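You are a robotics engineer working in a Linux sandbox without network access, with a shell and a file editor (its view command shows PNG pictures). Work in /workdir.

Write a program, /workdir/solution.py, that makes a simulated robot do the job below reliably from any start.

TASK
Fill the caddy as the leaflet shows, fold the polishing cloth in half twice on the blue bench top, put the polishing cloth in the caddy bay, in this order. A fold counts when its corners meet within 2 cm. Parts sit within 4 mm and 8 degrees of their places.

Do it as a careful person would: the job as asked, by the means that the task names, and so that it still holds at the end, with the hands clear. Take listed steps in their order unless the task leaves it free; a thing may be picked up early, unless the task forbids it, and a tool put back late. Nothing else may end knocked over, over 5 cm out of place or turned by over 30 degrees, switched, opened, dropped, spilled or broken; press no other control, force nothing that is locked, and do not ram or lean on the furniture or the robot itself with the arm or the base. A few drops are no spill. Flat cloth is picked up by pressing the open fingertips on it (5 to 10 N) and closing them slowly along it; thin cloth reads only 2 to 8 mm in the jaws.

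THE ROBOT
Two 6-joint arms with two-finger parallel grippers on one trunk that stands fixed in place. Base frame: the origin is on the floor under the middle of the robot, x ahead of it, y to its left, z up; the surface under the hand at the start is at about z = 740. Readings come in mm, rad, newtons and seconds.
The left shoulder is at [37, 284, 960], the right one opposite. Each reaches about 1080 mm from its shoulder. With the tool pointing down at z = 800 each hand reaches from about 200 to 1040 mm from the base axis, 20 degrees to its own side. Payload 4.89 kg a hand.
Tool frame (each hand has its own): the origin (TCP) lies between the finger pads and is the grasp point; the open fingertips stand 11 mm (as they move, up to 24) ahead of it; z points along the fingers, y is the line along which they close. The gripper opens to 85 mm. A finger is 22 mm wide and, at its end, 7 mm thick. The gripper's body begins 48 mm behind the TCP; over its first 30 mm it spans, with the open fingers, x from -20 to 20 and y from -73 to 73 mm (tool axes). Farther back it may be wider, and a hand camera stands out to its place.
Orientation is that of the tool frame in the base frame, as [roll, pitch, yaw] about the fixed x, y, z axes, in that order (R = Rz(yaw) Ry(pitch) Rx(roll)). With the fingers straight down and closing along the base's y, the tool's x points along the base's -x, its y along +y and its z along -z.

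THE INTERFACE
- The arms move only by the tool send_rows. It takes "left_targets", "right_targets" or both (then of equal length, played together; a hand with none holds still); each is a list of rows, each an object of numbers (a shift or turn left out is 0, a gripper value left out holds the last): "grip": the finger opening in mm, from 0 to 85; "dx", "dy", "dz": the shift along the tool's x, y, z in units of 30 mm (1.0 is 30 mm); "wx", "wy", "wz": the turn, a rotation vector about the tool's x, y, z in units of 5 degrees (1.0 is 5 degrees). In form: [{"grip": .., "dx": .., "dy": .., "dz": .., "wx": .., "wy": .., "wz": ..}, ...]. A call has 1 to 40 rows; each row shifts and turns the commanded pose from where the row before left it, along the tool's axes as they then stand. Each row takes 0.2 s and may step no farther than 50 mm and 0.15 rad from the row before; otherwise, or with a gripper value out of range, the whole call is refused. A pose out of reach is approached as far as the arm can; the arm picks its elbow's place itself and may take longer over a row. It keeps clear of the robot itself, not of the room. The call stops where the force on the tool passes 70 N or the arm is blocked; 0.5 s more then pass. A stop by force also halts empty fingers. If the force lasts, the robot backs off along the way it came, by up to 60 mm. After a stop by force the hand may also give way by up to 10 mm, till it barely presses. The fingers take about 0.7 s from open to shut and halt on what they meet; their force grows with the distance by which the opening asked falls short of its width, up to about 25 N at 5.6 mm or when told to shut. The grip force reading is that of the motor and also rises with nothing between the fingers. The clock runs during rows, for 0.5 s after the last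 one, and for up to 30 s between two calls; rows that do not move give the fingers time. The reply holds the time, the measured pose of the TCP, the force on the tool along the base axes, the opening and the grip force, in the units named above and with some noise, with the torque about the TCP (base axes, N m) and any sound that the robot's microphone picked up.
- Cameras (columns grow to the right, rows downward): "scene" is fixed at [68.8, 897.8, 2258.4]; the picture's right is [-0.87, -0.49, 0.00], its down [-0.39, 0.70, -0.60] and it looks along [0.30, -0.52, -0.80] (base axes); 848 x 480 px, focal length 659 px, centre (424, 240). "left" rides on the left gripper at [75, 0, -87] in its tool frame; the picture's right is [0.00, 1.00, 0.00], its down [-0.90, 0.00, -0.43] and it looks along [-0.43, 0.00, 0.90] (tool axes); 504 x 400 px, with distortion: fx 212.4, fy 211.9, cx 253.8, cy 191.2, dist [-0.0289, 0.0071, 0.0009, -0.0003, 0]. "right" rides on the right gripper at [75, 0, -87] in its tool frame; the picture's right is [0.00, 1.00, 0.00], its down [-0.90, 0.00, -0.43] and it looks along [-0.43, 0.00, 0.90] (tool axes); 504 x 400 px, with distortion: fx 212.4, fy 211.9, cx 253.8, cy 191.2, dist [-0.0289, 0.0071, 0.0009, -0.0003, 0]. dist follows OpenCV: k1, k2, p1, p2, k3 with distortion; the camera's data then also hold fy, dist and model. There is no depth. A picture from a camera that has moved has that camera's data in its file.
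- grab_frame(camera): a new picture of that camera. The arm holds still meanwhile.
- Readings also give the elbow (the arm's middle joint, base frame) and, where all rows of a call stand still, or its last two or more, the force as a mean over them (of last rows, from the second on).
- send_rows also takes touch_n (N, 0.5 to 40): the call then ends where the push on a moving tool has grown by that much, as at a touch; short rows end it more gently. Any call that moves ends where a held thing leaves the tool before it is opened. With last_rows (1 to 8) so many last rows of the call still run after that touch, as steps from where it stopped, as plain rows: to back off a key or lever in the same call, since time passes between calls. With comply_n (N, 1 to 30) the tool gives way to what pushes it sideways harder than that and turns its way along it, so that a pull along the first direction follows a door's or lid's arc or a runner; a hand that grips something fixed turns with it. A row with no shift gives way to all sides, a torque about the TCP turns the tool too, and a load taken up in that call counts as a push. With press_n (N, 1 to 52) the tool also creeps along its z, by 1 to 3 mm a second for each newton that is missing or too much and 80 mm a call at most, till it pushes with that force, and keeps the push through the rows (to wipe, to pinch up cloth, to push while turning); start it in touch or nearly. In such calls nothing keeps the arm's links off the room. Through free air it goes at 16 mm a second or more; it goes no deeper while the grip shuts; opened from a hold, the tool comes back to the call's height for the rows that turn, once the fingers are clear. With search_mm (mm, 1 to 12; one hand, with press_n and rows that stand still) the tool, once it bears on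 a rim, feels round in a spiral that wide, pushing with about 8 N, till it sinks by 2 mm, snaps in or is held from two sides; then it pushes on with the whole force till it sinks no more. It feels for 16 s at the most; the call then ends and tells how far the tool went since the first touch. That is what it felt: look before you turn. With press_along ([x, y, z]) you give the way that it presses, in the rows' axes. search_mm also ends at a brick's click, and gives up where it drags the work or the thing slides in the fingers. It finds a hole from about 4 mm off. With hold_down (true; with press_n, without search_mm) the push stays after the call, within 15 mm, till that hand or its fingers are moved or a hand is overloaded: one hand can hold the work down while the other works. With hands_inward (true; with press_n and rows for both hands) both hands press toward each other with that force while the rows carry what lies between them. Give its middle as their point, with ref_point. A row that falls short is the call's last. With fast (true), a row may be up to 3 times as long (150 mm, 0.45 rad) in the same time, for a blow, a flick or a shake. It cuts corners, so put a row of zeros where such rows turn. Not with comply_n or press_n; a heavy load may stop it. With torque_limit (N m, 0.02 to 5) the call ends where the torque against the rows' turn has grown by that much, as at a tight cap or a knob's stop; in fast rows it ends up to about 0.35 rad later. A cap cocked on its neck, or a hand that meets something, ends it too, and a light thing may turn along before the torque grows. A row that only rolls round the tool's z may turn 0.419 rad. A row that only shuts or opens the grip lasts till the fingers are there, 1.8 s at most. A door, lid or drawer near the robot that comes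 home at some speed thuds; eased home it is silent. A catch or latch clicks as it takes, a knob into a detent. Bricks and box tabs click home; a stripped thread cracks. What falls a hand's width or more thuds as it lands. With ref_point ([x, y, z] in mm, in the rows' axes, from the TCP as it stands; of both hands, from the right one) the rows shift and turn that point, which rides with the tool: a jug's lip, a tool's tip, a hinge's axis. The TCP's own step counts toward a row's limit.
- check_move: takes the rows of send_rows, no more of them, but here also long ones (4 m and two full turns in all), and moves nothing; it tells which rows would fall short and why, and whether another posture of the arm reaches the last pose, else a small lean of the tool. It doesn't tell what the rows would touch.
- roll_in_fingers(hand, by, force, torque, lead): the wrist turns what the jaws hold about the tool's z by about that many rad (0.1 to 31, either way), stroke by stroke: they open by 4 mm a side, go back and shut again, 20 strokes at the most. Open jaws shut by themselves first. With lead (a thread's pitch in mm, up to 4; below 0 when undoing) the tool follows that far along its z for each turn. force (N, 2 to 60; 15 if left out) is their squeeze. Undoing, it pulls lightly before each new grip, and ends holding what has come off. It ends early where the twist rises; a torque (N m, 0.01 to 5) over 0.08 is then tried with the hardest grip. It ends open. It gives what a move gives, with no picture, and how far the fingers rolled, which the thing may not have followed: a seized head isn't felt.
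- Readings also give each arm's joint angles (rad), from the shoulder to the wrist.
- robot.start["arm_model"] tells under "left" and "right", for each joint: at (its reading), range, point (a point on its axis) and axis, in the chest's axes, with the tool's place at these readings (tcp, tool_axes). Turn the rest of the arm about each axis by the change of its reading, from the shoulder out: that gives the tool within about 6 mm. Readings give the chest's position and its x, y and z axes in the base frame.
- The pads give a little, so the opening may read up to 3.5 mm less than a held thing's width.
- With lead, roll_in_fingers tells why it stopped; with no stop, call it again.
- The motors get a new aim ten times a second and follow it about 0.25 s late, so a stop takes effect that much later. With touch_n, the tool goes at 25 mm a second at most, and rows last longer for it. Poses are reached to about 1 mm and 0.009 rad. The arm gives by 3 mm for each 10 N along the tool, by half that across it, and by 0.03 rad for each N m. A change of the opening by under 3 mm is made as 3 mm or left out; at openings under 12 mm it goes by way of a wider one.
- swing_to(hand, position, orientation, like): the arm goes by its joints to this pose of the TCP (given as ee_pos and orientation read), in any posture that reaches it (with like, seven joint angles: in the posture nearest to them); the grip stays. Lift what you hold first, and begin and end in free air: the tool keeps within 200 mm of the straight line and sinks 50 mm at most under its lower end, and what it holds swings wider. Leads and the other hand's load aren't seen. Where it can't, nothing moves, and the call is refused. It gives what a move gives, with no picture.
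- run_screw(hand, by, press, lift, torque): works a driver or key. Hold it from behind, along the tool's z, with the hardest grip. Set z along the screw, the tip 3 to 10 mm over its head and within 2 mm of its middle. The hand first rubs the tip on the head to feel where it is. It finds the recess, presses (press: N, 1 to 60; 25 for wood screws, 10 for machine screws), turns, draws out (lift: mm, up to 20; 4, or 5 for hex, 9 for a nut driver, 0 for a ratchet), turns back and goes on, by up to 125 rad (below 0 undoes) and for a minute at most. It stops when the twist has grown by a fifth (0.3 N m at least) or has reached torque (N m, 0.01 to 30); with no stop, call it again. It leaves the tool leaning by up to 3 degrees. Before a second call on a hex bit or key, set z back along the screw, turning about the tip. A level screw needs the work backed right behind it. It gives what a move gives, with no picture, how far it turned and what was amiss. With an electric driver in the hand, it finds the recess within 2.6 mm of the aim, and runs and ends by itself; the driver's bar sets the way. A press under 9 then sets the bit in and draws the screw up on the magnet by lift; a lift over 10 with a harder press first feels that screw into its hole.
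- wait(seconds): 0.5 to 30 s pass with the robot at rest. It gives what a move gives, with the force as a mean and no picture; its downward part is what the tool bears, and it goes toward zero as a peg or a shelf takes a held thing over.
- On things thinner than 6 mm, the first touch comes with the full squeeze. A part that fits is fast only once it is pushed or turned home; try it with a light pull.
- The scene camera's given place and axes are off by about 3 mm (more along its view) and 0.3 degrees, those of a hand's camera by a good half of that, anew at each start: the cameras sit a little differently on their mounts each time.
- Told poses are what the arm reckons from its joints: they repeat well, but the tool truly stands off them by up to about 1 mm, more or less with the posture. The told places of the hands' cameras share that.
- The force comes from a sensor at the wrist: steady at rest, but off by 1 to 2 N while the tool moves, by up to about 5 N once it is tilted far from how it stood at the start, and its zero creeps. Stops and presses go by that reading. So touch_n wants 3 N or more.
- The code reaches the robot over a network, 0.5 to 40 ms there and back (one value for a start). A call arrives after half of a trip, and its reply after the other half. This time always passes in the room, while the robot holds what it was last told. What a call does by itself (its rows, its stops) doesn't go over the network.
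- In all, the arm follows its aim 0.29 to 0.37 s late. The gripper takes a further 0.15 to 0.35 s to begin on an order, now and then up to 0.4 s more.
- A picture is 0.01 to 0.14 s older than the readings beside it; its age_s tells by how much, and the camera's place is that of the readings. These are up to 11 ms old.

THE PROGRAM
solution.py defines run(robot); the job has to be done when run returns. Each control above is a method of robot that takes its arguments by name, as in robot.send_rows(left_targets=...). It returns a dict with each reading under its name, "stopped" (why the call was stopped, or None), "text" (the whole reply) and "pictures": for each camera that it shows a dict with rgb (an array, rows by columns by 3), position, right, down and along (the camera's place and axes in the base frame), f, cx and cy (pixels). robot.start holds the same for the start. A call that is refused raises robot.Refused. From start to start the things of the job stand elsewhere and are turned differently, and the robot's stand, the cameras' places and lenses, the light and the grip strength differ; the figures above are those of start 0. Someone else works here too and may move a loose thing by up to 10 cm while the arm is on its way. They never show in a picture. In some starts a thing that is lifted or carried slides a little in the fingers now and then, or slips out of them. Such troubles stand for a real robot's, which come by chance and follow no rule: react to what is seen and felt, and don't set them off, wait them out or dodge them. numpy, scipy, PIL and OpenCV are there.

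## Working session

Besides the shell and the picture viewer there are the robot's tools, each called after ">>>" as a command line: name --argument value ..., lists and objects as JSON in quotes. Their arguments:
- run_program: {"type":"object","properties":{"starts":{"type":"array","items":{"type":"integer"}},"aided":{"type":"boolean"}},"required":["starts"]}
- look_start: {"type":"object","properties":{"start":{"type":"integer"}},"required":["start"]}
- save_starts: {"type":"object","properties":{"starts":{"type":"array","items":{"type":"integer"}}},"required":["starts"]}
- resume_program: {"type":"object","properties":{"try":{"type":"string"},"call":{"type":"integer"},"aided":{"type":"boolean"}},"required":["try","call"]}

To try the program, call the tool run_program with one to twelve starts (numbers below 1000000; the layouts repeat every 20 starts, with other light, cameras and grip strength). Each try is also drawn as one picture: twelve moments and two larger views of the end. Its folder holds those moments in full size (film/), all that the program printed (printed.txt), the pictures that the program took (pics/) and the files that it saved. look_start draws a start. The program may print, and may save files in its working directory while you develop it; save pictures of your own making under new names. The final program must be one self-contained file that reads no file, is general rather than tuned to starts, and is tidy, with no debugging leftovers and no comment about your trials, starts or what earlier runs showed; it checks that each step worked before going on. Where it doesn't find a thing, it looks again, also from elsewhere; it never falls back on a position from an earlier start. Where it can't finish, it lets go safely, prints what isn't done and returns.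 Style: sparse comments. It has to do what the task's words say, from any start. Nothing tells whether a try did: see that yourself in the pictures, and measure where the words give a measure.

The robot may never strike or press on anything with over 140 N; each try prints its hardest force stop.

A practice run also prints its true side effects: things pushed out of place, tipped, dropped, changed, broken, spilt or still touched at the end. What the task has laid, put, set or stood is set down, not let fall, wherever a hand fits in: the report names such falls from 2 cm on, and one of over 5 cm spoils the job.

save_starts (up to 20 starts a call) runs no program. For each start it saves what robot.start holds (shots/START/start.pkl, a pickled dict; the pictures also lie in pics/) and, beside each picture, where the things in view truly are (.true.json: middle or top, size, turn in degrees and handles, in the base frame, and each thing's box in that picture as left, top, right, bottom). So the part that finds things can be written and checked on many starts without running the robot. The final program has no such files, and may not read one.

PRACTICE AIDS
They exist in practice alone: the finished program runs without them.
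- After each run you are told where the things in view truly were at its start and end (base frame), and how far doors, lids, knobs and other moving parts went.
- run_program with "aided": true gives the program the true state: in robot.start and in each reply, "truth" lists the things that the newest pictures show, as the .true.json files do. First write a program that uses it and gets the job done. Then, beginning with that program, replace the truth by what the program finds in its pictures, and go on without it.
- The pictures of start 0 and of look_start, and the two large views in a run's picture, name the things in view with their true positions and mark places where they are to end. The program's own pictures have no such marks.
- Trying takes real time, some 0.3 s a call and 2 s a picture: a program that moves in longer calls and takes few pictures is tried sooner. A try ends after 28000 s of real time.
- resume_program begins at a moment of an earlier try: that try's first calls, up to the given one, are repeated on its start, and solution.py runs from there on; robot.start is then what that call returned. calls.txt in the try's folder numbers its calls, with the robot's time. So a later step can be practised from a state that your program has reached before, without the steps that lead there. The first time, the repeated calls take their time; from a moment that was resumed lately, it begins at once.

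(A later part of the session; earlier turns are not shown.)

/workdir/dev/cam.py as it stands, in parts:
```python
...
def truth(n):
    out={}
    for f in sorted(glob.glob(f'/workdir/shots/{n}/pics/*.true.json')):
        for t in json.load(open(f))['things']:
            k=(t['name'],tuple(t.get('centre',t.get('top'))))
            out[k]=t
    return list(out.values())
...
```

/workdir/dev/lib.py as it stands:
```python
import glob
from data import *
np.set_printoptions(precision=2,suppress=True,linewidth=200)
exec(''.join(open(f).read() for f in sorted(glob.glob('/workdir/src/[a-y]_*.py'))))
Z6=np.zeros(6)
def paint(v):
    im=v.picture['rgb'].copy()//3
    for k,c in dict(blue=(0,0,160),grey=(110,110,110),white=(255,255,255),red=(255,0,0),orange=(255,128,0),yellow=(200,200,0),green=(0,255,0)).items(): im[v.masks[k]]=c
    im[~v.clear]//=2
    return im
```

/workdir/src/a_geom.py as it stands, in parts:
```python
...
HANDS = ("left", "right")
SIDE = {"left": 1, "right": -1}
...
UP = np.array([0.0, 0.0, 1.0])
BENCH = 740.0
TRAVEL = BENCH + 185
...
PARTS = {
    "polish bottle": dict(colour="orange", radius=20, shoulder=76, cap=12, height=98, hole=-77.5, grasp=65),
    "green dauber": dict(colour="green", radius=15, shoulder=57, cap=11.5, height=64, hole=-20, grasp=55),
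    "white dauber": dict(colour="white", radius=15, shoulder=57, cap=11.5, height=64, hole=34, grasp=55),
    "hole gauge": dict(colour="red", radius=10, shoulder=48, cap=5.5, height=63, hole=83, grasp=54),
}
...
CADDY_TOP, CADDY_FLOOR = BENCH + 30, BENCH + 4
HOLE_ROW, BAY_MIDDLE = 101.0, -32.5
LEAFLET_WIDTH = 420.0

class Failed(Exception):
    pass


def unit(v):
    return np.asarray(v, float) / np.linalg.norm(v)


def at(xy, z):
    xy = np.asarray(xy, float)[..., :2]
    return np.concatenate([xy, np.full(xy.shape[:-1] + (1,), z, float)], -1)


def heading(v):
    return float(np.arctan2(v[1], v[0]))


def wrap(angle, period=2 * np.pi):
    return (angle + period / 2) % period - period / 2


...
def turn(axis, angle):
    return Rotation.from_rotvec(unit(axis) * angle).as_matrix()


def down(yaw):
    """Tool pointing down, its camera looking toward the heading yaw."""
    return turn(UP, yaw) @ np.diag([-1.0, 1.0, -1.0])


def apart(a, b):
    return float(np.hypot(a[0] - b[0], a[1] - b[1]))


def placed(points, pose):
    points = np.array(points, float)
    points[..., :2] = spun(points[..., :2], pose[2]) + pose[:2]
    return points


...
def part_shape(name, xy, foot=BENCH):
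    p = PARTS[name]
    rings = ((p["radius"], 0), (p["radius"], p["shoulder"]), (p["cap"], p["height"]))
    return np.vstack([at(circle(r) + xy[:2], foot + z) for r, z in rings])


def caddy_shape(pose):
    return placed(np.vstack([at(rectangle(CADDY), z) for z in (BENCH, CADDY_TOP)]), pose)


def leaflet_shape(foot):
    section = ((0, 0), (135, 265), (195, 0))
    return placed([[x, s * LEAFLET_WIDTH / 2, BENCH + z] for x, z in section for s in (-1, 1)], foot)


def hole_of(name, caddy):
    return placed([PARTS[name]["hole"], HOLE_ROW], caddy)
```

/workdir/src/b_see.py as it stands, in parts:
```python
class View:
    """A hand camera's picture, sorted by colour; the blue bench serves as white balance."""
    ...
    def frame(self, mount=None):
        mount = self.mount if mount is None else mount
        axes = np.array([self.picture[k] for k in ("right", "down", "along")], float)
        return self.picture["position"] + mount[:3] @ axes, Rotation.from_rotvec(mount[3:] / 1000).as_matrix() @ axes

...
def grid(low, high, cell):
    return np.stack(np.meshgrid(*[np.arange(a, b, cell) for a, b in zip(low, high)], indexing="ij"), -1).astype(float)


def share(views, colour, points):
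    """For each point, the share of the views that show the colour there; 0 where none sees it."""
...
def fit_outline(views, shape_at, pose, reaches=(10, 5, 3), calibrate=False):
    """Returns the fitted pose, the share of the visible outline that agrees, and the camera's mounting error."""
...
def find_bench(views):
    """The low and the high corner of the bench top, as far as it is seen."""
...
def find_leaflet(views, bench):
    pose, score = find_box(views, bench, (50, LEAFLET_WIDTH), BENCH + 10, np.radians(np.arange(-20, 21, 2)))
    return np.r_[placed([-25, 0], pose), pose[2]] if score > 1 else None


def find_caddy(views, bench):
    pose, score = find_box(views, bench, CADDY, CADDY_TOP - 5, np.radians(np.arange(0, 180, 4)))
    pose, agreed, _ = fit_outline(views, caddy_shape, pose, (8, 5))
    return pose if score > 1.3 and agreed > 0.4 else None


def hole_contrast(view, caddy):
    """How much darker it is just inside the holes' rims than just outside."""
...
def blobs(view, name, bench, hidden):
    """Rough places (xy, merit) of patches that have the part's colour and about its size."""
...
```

View /workdir/v/s.png

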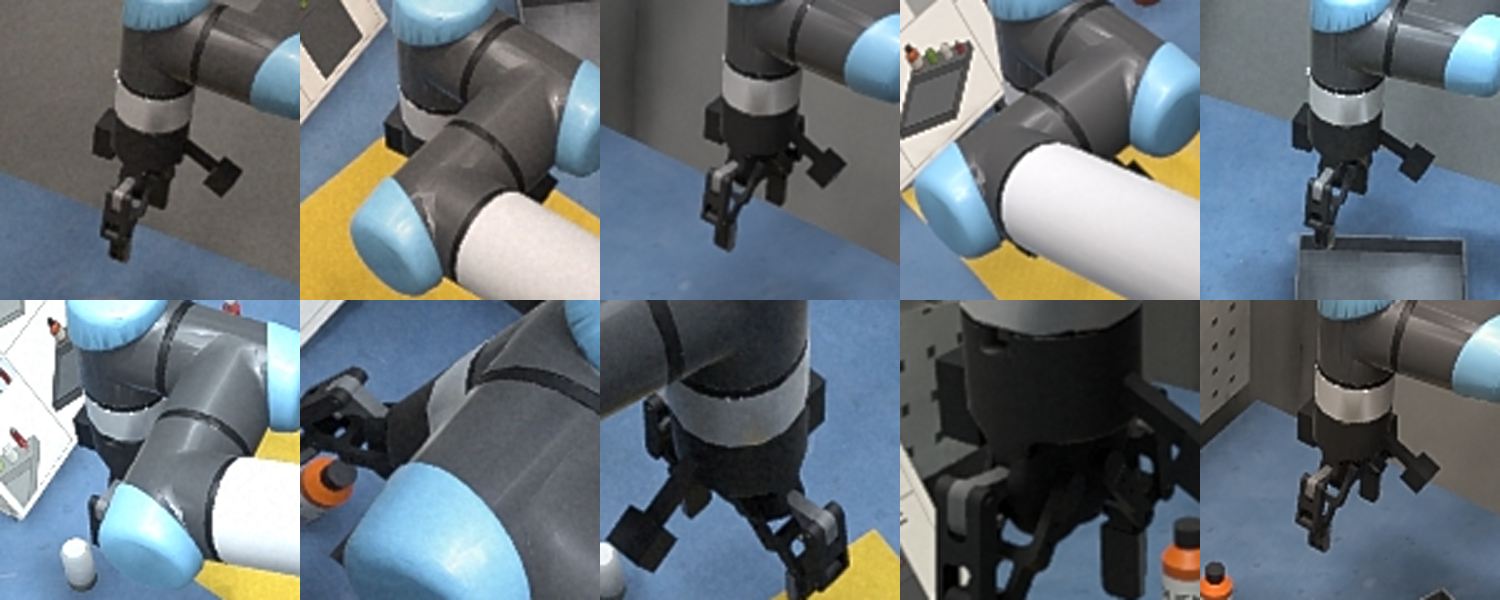

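```bash
cd /workdir && python3 - <<'E'
s=open('src/a_geom.py').read()
s=s.replace('shoulder=76, cap=12, height=98, hole=-77.5','shoulder=74, cap=11.5, height=98, hole=-77.9').replace('hole=34,','hole=33.8,').replace('shoulder=48, cap=5.5, height=63, hole=83','shoulder=50, cap=6, height=63, hole=82.9').replace('101.0, -32.5','100.35, -32.5')
open('src/a_geom.py','w').write(s)
E
cat > src/c_arms.py <<'E'
SHOULDERS = {hand: np.array([60.0, 420.0 * SIDE[hand], 960.0]) for hand in HANDS}


def tip(opening):
    """How far the fingertips stand ahead of the TCP."""
    return float(np.interp(opening, [0, 20, 40, 55, 70, 85], [24.3, 24, 22.5, 20.3, 16.6, 11]))


def hand_spheres(pose, opening):
    w, t = opening / 2, tip(opening)
    finger = [(x, w + 4, t - 4, 4) for x in (-7, 7)] + [(x, w + 8, t - 27, 8) for x in (-4, 4)]
    finger += [(0, w + 15, t - 52, 15), (0, w + 13, -66, 20), (0, 22, -68, 20)]
    body = [(0, 0, -68, 20), (0, 0, -110, 42), (0, 0, -160, 45), (0, 0, -205, 45), (0, 0, -242, 60),
            (-42, 0, -122, 20), (80, 0, -100, 25), (52, 0, -112, 14)]
    spheres = np.vstack([finger, np.array(finger) * [1, -1, 1, 1], body])
    return np.c_[pose[0] + spheres[:, :3] @ pose[1].T, spheres[:, 3]]


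def wrist(hand, pose):
    return pose[0] - 242 * pose[1][:, 2] - SHOULDERS[hand]


def straight_yaw(hand, pose):
    """The tool's yaw with the last joint at the middle of its range."""
    w = wrist(hand, pose)
    return heading(w) + SIDE[hand] * np.arcsin(min(133 / np.hypot(w[0], w[1]), 1))


def yaw_of(hand, pose):
    _, _, z, w = Rotation.from_matrix(pose[1] @ down(0).T).as_quat()
    middle = straight_yaw(hand, pose)
    return middle + wrap(2 * np.arctan2(z, w) - middle)


def spare_reach(hand, pose):
    w = wrist(hand, pose)
    return 817 - np.hypot(np.sqrt(max(w[0] ** 2 + w[1] ** 2 - 133 ** 2, 0)) - 100, w[2])


def reachable(hand, pose):
    return (spare_reach(hand, pose) > 8 and np.hypot(*wrist(hand, pose)[:2]) > 280
            and abs(yaw_of(hand, pose) - straight_yaw(hand, pose)) < 2.85)


def route(hand, start, goal, height):
    """Up to the height, across within the arm's reach and the wrist's range, and down to the goal."""
    yaws = [yaw_of(hand, pose) for pose in (start, goal)]
    tilts = [Rotation.from_matrix(pose[1] @ down(yaw).T).as_rotvec() for pose, yaw in zip((start, goal), yaws)]
    ends = [at(pose[0], max(pose[0][2], height)) for pose in (start, goal)]
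    path = []
    for k in np.linspace(0, 1, 2 + int(max(apart(*ends) / 85, abs(yaws[1] - yaws[0]) / 0.55))):
        p, yaw, tilt = ((1 - k) * a + k * b for a, b in (ends, yaws, tilts))
        R = Rotation.from_rotvec(tilt).as_matrix() @ down(yaw)
        out = wrist(hand, (p, R))[:2]
        shift = max(290 - np.hypot(*out), 0) + 1.2 * min(spare_reach(hand, (p, R)) - 12, 0)
        path.append((p + shift * at(unit(out), 0), R))
    lift = [(p + min(end[2] - p[2], 65) * UP, R) for (p, R, *_), end in zip((start, goal), ends)]
    return [lift[0], *path, lift[1], goal]


class Arms:
    """Moves the hands through poses (position, rotation[, opening]) in the base frame."""

    def __init__(self, robot):
        self.robot, self.state = robot, robot.start
        self.mount = {hand: np.zeros(6) for hand in HANDS}

    def pose(self, hand):
        return (np.array(self.state[hand + "_ee_pos"], float),
                Rotation.from_euler("xyz", self.state[hand + "_orientation"]).as_matrix())

    def opening(self, hand):
        return self.state[hand + "_opening"]

    def look(self, hand):
        return View(self.robot.grab_frame(camera=hand)["pictures"][hand], self.opening(hand), self.mount[hand])

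    def rows(self, paths, step, spin):
        now = {hand: self.pose(hand) for hand in paths}
        rows = {hand: [] for hand in paths}
        for k in range(max(map(len, paths.values()))):
            goal = {hand: path[min(k, len(path) - 1)] for hand, path in paths.items()}
            shift = {hand: goal[hand][0] - now[hand][0] for hand in paths}
            twist = {hand: Rotation.from_matrix(now[hand][1].T @ goal[hand][1]).as_rotvec() for hand in paths}
            n = 1 + int(max(max(np.linalg.norm(shift[h]) / step, np.linalg.norm(twist[h]) / spin) for h in paths))
            for hand in paths:
                for i in range(n):
                    R = now[hand][1] @ Rotation.from_rotvec(twist[hand] * i / n).as_matrix()
                    values = (*(R.T @ shift[hand] / n / 30), *(np.degrees(twist[hand]) / n / 5), *goal[hand][2:])
                    rows[hand].append(dict(zip(("dx", "dy", "dz", "wx", "wy", "wz", "grip"), map(float, values))))
            now = goal
        return rows

    def send(self, rows, **options):
        """Plays the rows; returns True if a touch that was asked for ended them."""
        for i in range(0, max(map(len, rows.values())), 40):
            self.state = self.robot.send_rows(**{h + "_targets": r[i:i + 40] for h, r in rows.items()}, **options)
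            stop = self.state["stopped"]
            if stop and "left the tool" in stop:
                raise Slipped(stop)
            if stop and ("as was asked" in stop or "search_mm" in options):
                return True
            if stop or "short by" in self.state["text"]:
                raise Failed(stop or "a pose is out of reach")
        return False

    def go(self, paths, step=45, **options):
        return self.send(self.rows(paths, step, 0.14), **options)

    def move(self, hand, *path, **options):
        return self.go({hand: path}, **options)

    def grip(self, hand, opening):
        self.send({hand: [{"grip": float(opening)}]})

    def can(self, paths):
        try:
            reply = self.robot.check_move(**{h + "_targets": r for h, r in self.rows(paths, 400, 1.0).items()})
        except self.robot.Refused:
            return False
        return not any("fall short" in key for key in reply)


E
python3 - <<'E'
s=open('/workdir/src/a_geom.py').read()
s=s.replace('''class Failed(Exception):
    pass
''','''class Failed(Exception):
    pass


class Slipped(Failed):
    pass
''')
open('/workdir/src/a_geom.py','w').write(s)
E
cat > src/d_bench.py <<'E'
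YAWS = np.arange(24) * np.pi / 12


class Workplace:
    """What stands on the bench, and hand moves that keep clear of it."""

    def __init__(self, robot):
        self.arms = Arms(robot)
        self.bench = self.leaflet = self.caddy = None
        self.places, self.seated, self.views = {}, [], []

    def shapes(self, without=None):
        shapes = {name: part_shape(name, xy) for name, xy in self.places.items()}
        shapes.update({name: part_shape(name, hole_of(name, self.caddy), CADDY_FLOOR) for name in self.seated})
        if self.leaflet is not None:
            shapes["leaflet"] = leaflet_shape(self.leaflet)
        if self.caddy is not None:
            shapes["caddy"] = caddy_shape(self.caddy)
        return [shape for name, shape in shapes.items() if name != without]

    def gauge(self, without=None):
        """A function that tells how far spheres (x, y, z, radius) stay from the things on the bench."""
        hulls = [ConvexHull(shape).equations for shape in self.shapes(without)]
        return lambda s: min([((s[:, :3] @ e[:, :3].T + e[:, 3]).max(1) - s[:, 3]).min() for e in hulls], default=99)

    def way(self, hand, goal, load=None):
        room, start = self.gauge(load), self.arms.pose(hand)
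        for height in (TRAVEL, TRAVEL + 70, TRAVEL + 170):
            path = route(hand, start, goal, height - (0 if load else 30))
            spheres = [hand_spheres(pose, self.arms.opening(hand)) for pose in path[1:-2]]
            spheres += [[*(p - 45 * UP), 25] for p, _ in path[1:-2] if load]
            if room(np.vstack(spheres)) > 8:
                break
        return path

    def travel(self, hand, goal, load=None):
        self.arms.move(hand, *self.way(hand, goal, load), step=35 if load else 45)

    def park(self, *hands):
        goals = {hand: (np.array([380, 560 * SIDE[hand], TRAVEL + 60]), down(0)) for hand in hands}
        paths = {h: self.way(h, goal) for h, goal in goals.items() if apart(self.arms.pose(h)[0], goal[0]) > 20}
        if paths:
            self.arms.go(paths)

    def choose(self, hand, options, opening, without=None):
        """Of (cost, poses) options, the poses that the hand reaches with the most room; None if there are none."""
        room, yaw = self.gauge(without), yaw_of(hand, self.arms.pose(hand))
        best = None, -np.inf
        for cost, poses in options:
            if all(reachable(hand, pose) for pose in poses):
                spheres = np.vstack([hand_spheres(pose, opening) for pose in poses])
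                gap = room(spheres)
                merit = min(gap, 25) - cost - 2 * abs(yaw_of(hand, poses[0]) - yaw)
                if gap > 1 and (spheres[:, 2] - spheres[:, 3]).min() > BENCH and merit > best[1]:
                    best = poses, merit
        return best[0]

    def look_at(self, hand, point, distance, yaws=YAWS):
        options = []
        for lean in (0, 0.25, -0.25, 0.5, -0.5):
            for R in (down(yaw) @ turn([0, 1, 0], lean) for yaw in yaws):
                options.append((100 * abs(lean), [(point - R @ [75, 0, distance - 87], R)]))
        poses = self.choose(hand, options, 85)
        if poses is None:
            raise Failed(f"the {hand} hand can't look at {np.round(point)}")
        return poses[0]

    def survey(self, wanted=()):
        """Finds the bench, leaflet, caddy and loose parts from above, from more places if one is missing."""
        arms = self.arms
        self.views, expected = [], set(wanted)
        for depth, y, yaw in ((None, 280, 0), (350, 280, 0), (200, 470, 0.9), (380, 430, -0.9), (230, 230, -1.3)):
            x = 400 if depth is None or self.bench is None else self.bench[0][0] + depth
            goals = {h: (np.array([min(x, 820), y * SIDE[h], BENCH + 360]), down(yaw * SIDE[h]), 85) for h in HANDS}
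            arms.go({hand: self.way(hand, goals[hand]) for hand in HANDS})
            self.views += [arms.look(hand) for hand in HANDS]
            self.bench = find_bench(self.views)
            if depth and self.bench is not None and self.read_views() and expected <= {*self.places, *self.seated}:
                return
        raise Failed("not found: " + (", ".join(expected - {*self.places, *self.seated}) or "the caddy"))

    def read_views(self):
        self.leaflet, self.places = find_leaflet(self.views, self.bench), {}
        caddy = find_caddy(self.views, self.bench)
        if caddy is None:
            return False
        if self.caddy is not None:
            caddy[2] = self.caddy[2] + wrap(caddy[2] - self.caddy[2], np.pi)
        self.caddy = caddy
        for name in ("polish bottle", "green dauber", "hole gauge", "white dauber"):
            found = [blob for view in self.views for blob in blobs(view, name, self.bench, self.shapes())]
            if found and name not in self.seated:
                self.places[name] = max(found, key=lambda blob: blob[1])[0]
        return True

    def measure_caddy(self):
        """Views from opposite sides give the caddy's exact pose and the right camera's mounting error."""
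        arms, views = self.arms, []
        self.park("left")
        self.travel("right", self.look_at("right", at(self.caddy, CADDY_TOP), 310, self.caddy[2] + YAWS[::12]))
        views.append(arms.look("right"))
        caddy, agreed, _ = fit_outline(views, caddy_shape, self.caddy)
        if agreed < 0.6:
            raise Failed("the caddy isn't where it was seen")
        self.caddy = max((caddy, caddy + [0, 0, np.pi]), key=lambda pose: hole_contrast(views[0], pose))
        row = at(placed([0, HOLE_ROW - 20], self.caddy), CADDY_TOP)
        middle = straight_yaw("right", (row, down(0)))
        for yaw in (middle - 1.5, middle + 1.5):
            self.travel("right", self.look_at("right", row, 220, yaw + np.array([0, -0.3, 0.3])))
            views.append(arms.look("right"))
        caddy, agreed, mount = fit_outline(views, caddy_shape, self.caddy, (10, 5, 3, 3), calibrate=True)
        if agreed < 0.75 or np.abs(mount[:3]).max() > 9:
            raise Failed("the views of the caddy disagree")
        self.caddy, arms.mount["right"] = caddy, mount

    def free_spot(self, name):
        """A bare place on the bench that both hands reach."""
        cells = grid(self.bench[0] - 20, self.bench[1], 5)
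        bare = cv2.distanceTransform(np.uint8(share(self.views, "blue", at(cells, BENCH)) > 0.5), cv2.DIST_L2, 5) * 5
        far = np.max([np.linalg.norm(cells - SHOULDERS[hand][:2], axis=-1) for hand in HANDS], axis=0)
        merit = np.minimum(bare, 70) - 0.3 * np.maximum(far - 840, 0) - 0.02 * far
        return cells.reshape(-1, 2)[merit.argmax()]


E
cat > src/e_parts.py <<'E'
class Filling:
    """Stands one part in its hole; the left hand first brings over what the right one can't reach."""

    def __init__(self, work, name):
        self.work, self.arms, self.name, self.part = work, work.arms, name, PARTS[name]
        self.width = 2 * self.part["radius"]

    def run(self):
        work = self.work
        if apart(work.places[self.name], SHOULDERS["right"]) > 880 and work.places[self.name][1] > 100:
            work.park("right")
            self.pick("left")
            self.set_down("left", work.free_spot(self.name))
        work.park("left")
        self.pick("right")
        self.insert("right")

    def locate(self, hand):
        work, name = self.work, self.name
        for _ in range(3):
            aim = work.places[name]
            work.travel(hand, (*work.look_at(hand, at(aim, BENCH + 60), 190), 85))
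            view = self.arms.look(hand)
            found = [xy for xy, _ in blobs(view, name, work.bench, work.shapes(name)) if apart(xy, aim) < 150]
            if not found:
                break
            rough = min(found, key=lambda xy: apart(xy, aim))
            xy, agreed, _ = fit_outline([view], lambda q: part_shape(name, q), rough, (6, 3))
            work.places[name] = xy
            if apart(xy, aim) < 15 and agreed > 0.4:
                return xy
        raise Failed(f"the {name} isn't where it was seen")

    def pick(self, hand):
        work, arms, name = self.work, self.arms, self.name
        xy = self.locate(hand)
        p = at(xy, BENCH + self.part["grasp"])
        over = (self.part["height"] - self.part["grasp"] + 40) * UP
        options = [(60 * abs(lean), [(p + over, R), (p, R)]) for lean in (0, 0.25, -0.25, 0.5, -0.5)
                   for R in (down(yaw) @ turn([0, 1, 0], lean) for yaw in YAWS)]
        poses = work.choose(hand, options, self.width + 28, name)
        if poses is None:
            raise Failed(f"no room to grasp the {name}")
        work.travel(hand, (*poses[0], self.width + 28))
        again, agreed, _ = fit_outline([arms.look(hand)], lambda q: part_shape(name, q), xy, (6, 3))
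        DBG("pre", self, hand, xy, again, agreed)
        if agreed < 0.25 or apart(again, xy) > 5:
            raise Failed(f"the {name} has moved")
        if arms.move(hand, poses[1], step=5, touch_n=6):
            raise Failed(f"the fingers met something beside the {name}")
        arms.grip(hand, 0)
        if abs(arms.opening(hand) - self.width + 1) > 4:
            raise Failed(f"the {name} isn't in the jaws")
        p, self.upright = arms.pose(hand)
        self.foot = self.upright.T @ (at(xy, BENCH) - p) * [1, 0, 1]
        del work.places[name]
        DBG("held", self, hand)

    def standing(self, foot, spin):
        """The hand's pose with the held part upright and its foot at the given point."""
        R = turn(UP, spin) @ self.upright
        return foot - R @ self.foot, R

    def let_go(self, hand):
        self.arms.grip(hand, self.width + 16)
        p, R = self.arms.pose(hand)
        self.arms.move(hand, (p + 65 * UP, R), step=15)

    def set_down(self, hand, xy):
        work, arms = self.work, self.arms
        options = [(0, [self.standing(at(xy, BENCH + z), spin) for z in (60, 20, 0)]) for spin in YAWS]
        poses = work.choose(hand, options, self.width + 16)
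        if poses is None:
            raise Failed(f"no room to set the {self.name} down")
        work.travel(hand, poses[1], self.name)
        DBG("relay", self, hand)
        arms.move(hand, (poses[2][0] - 10 * UP, poses[2][1]), step=2.5, touch_n=4)
        DBG("relay down", self, hand)
        self.let_go(hand)
        work.places[self.name] = xy

    def insert(self, hand):
        work, arms, name = self.work, self.arms, self.name
        hole = hole_of(name, work.caddy)
        spins = work.caddy[2] - heading(self.upright[:, 0]) + YAWS
        options = [(6 * abs(np.sin(k)), [self.standing(at(hole, CADDY_FLOOR + z), spin) for z in (90, 20)])
                   for spin, k in zip(spins, YAWS)]
        poses = work.choose(hand, options, self.width + 16)
        if poses is None:
            raise Failed(f"the hole for the {name} is out of reach")
        spin = heading(poses[0][1][:, 0]) - heading(self.upright[:, 0])
        row = at(placed([0, HOLE_ROW], work.caddy), CADDY_TOP)
        work.travel(hand, work.look_at(hand, row, 245, yaw_of(hand, poses[0]) + np.array([0, -0.5, 0.5])), name)
        caddy, agreed, _ = fit_outline([arms.look(hand)], caddy_shape, work.caddy)
        DBG("caddy", self, hand, caddy - work.caddy, agreed)
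        work.caddy = caddy
        hole = hole_of(name, work.caddy)
        work.travel(hand, self.standing(at(hole, CADDY_TOP + 15), spin), name)
        arms.look(hand)
        arms.move(hand, self.standing(at(hole, CADDY_TOP + 4), spin), self.standing(at(hole, CADDY_FLOOR - 6), spin),
                  step=2, touch_n=3.5)
        DBG("touch", self, hand, self.foot_place(hand) - at(hole, CADDY_FLOOR))
        if self.foot_place(hand)[2] > CADDY_FLOOR + 5:
            arms.send({hand: [{}] * 10}, press_n=8, search_mm=4)
            DBG("search", self, hand, self.foot_place(hand) - at(hole, CADDY_FLOOR), arms.state["stopped"], arms.state["text"][:250])
        self.let_go(hand)
        work.seated.append(name)
        arms.look(hand)

    def foot_place(self, hand):
        p, R = self.arms.pose(hand)
        return p + R @ self.foot


E
cat > dev/dbg.py <<'E'

import pickle
np.set_printoptions(precision=1, suppress=True, linewidth=200)
class Spy:
    def __init__(s, robot): s.r, s.start, s.Refused, s.n, s.truth = robot, robot.start, robot.Refused, 0, {}; s.note(robot.start); s.calls = 0; s.state = robot.start
    def note(s, r):
        t = r.get("truth") or []
        if isinstance(t, dict): t = t["things"]
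        for k in {x["name"] for x in t}: s.truth[k] = [x for x in t if x["name"] == k]
        return r
    def send_rows(s, **k):
        s.calls += 1; r = s.state = s.note(s.r.send_rows(**k))
        odd = [l[:170] for l in r["text"].split("\n") if "short" in l or "sound" in l or "heard" in l]
        if odd or (r["stopped"] and "as was asked" not in r["stopped"]): print(f"  ! call {s.calls}", (r["stopped"] or "")[:120], odd)
        return r
    def check_move(s, **k):
        s.calls += 1; r = s.r.check_move(**k); s.why = [str(r[k])[:110] for k in r if "fall short" in k]; return r
    def grab_frame(s, camera):
        s.calls += 1; r = s.note(s.r.grab_frame(camera=camera)); s.n += 1
        pickle.dump({**r, "state": s.state, "known": dict(s.truth)}, open(f"snap{s.calls:03d}_{camera}.pkl", "wb")); return r
def fmt(a): return " ".join(f"{x:.2f}" if isinstance(x, float) else str(x) for x in a)
def DBG(tag, obj=None, hand=None, *a):
    extra = ""
    if isinstance(obj, Filling):
        p, R = obj.arms.pose(hand); T = SPY.truth.get("felt dauber" if "dauber" in obj.name else obj.name)
        if T:
            t = min(T, key=lambda t: apart(t["centre"], p)); extra = f"true {R.T @ (t['centre'] - p)} tilt {t['tilt']}"
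        extra += f" o{obj.arms.opening(hand)} F{obj.arms.state[hand + '_force']}"
        if tag in ("touch", "search"): extra += f" T{obj.arms.state[hand + '_wrist_torque']}"
    print(f"[{SPY.calls}] {tag}", fmt(a), extra)
_run = run
def run(robot):
    global SPY
    SPY = Spy(robot)
    _run(SPY)
E
cat > src/z_run.py <<'E'
def run(robot):
    work = Workplace(robot)
    work.survey(PARTS)
    work.measure_caddy()
    for name in PARTS:
        for attempt in range(2):
            try:
                Filling(work, name).run()
                break
            except Failed as why:
                print("FAILED", name, why)
                for h in HANDS: work.arms.look(h)
                work.survey([name])
E
cat > build.sh <<'E'
cd /workdir; cat src/[a-y]_*.py ${1:-src/z_run.py} dev/dbg.py > solution.py; python3 -c "import ast;ast.parse(open('solution.py').read())"
E
sh build.sh
```

```text
(no output)
```

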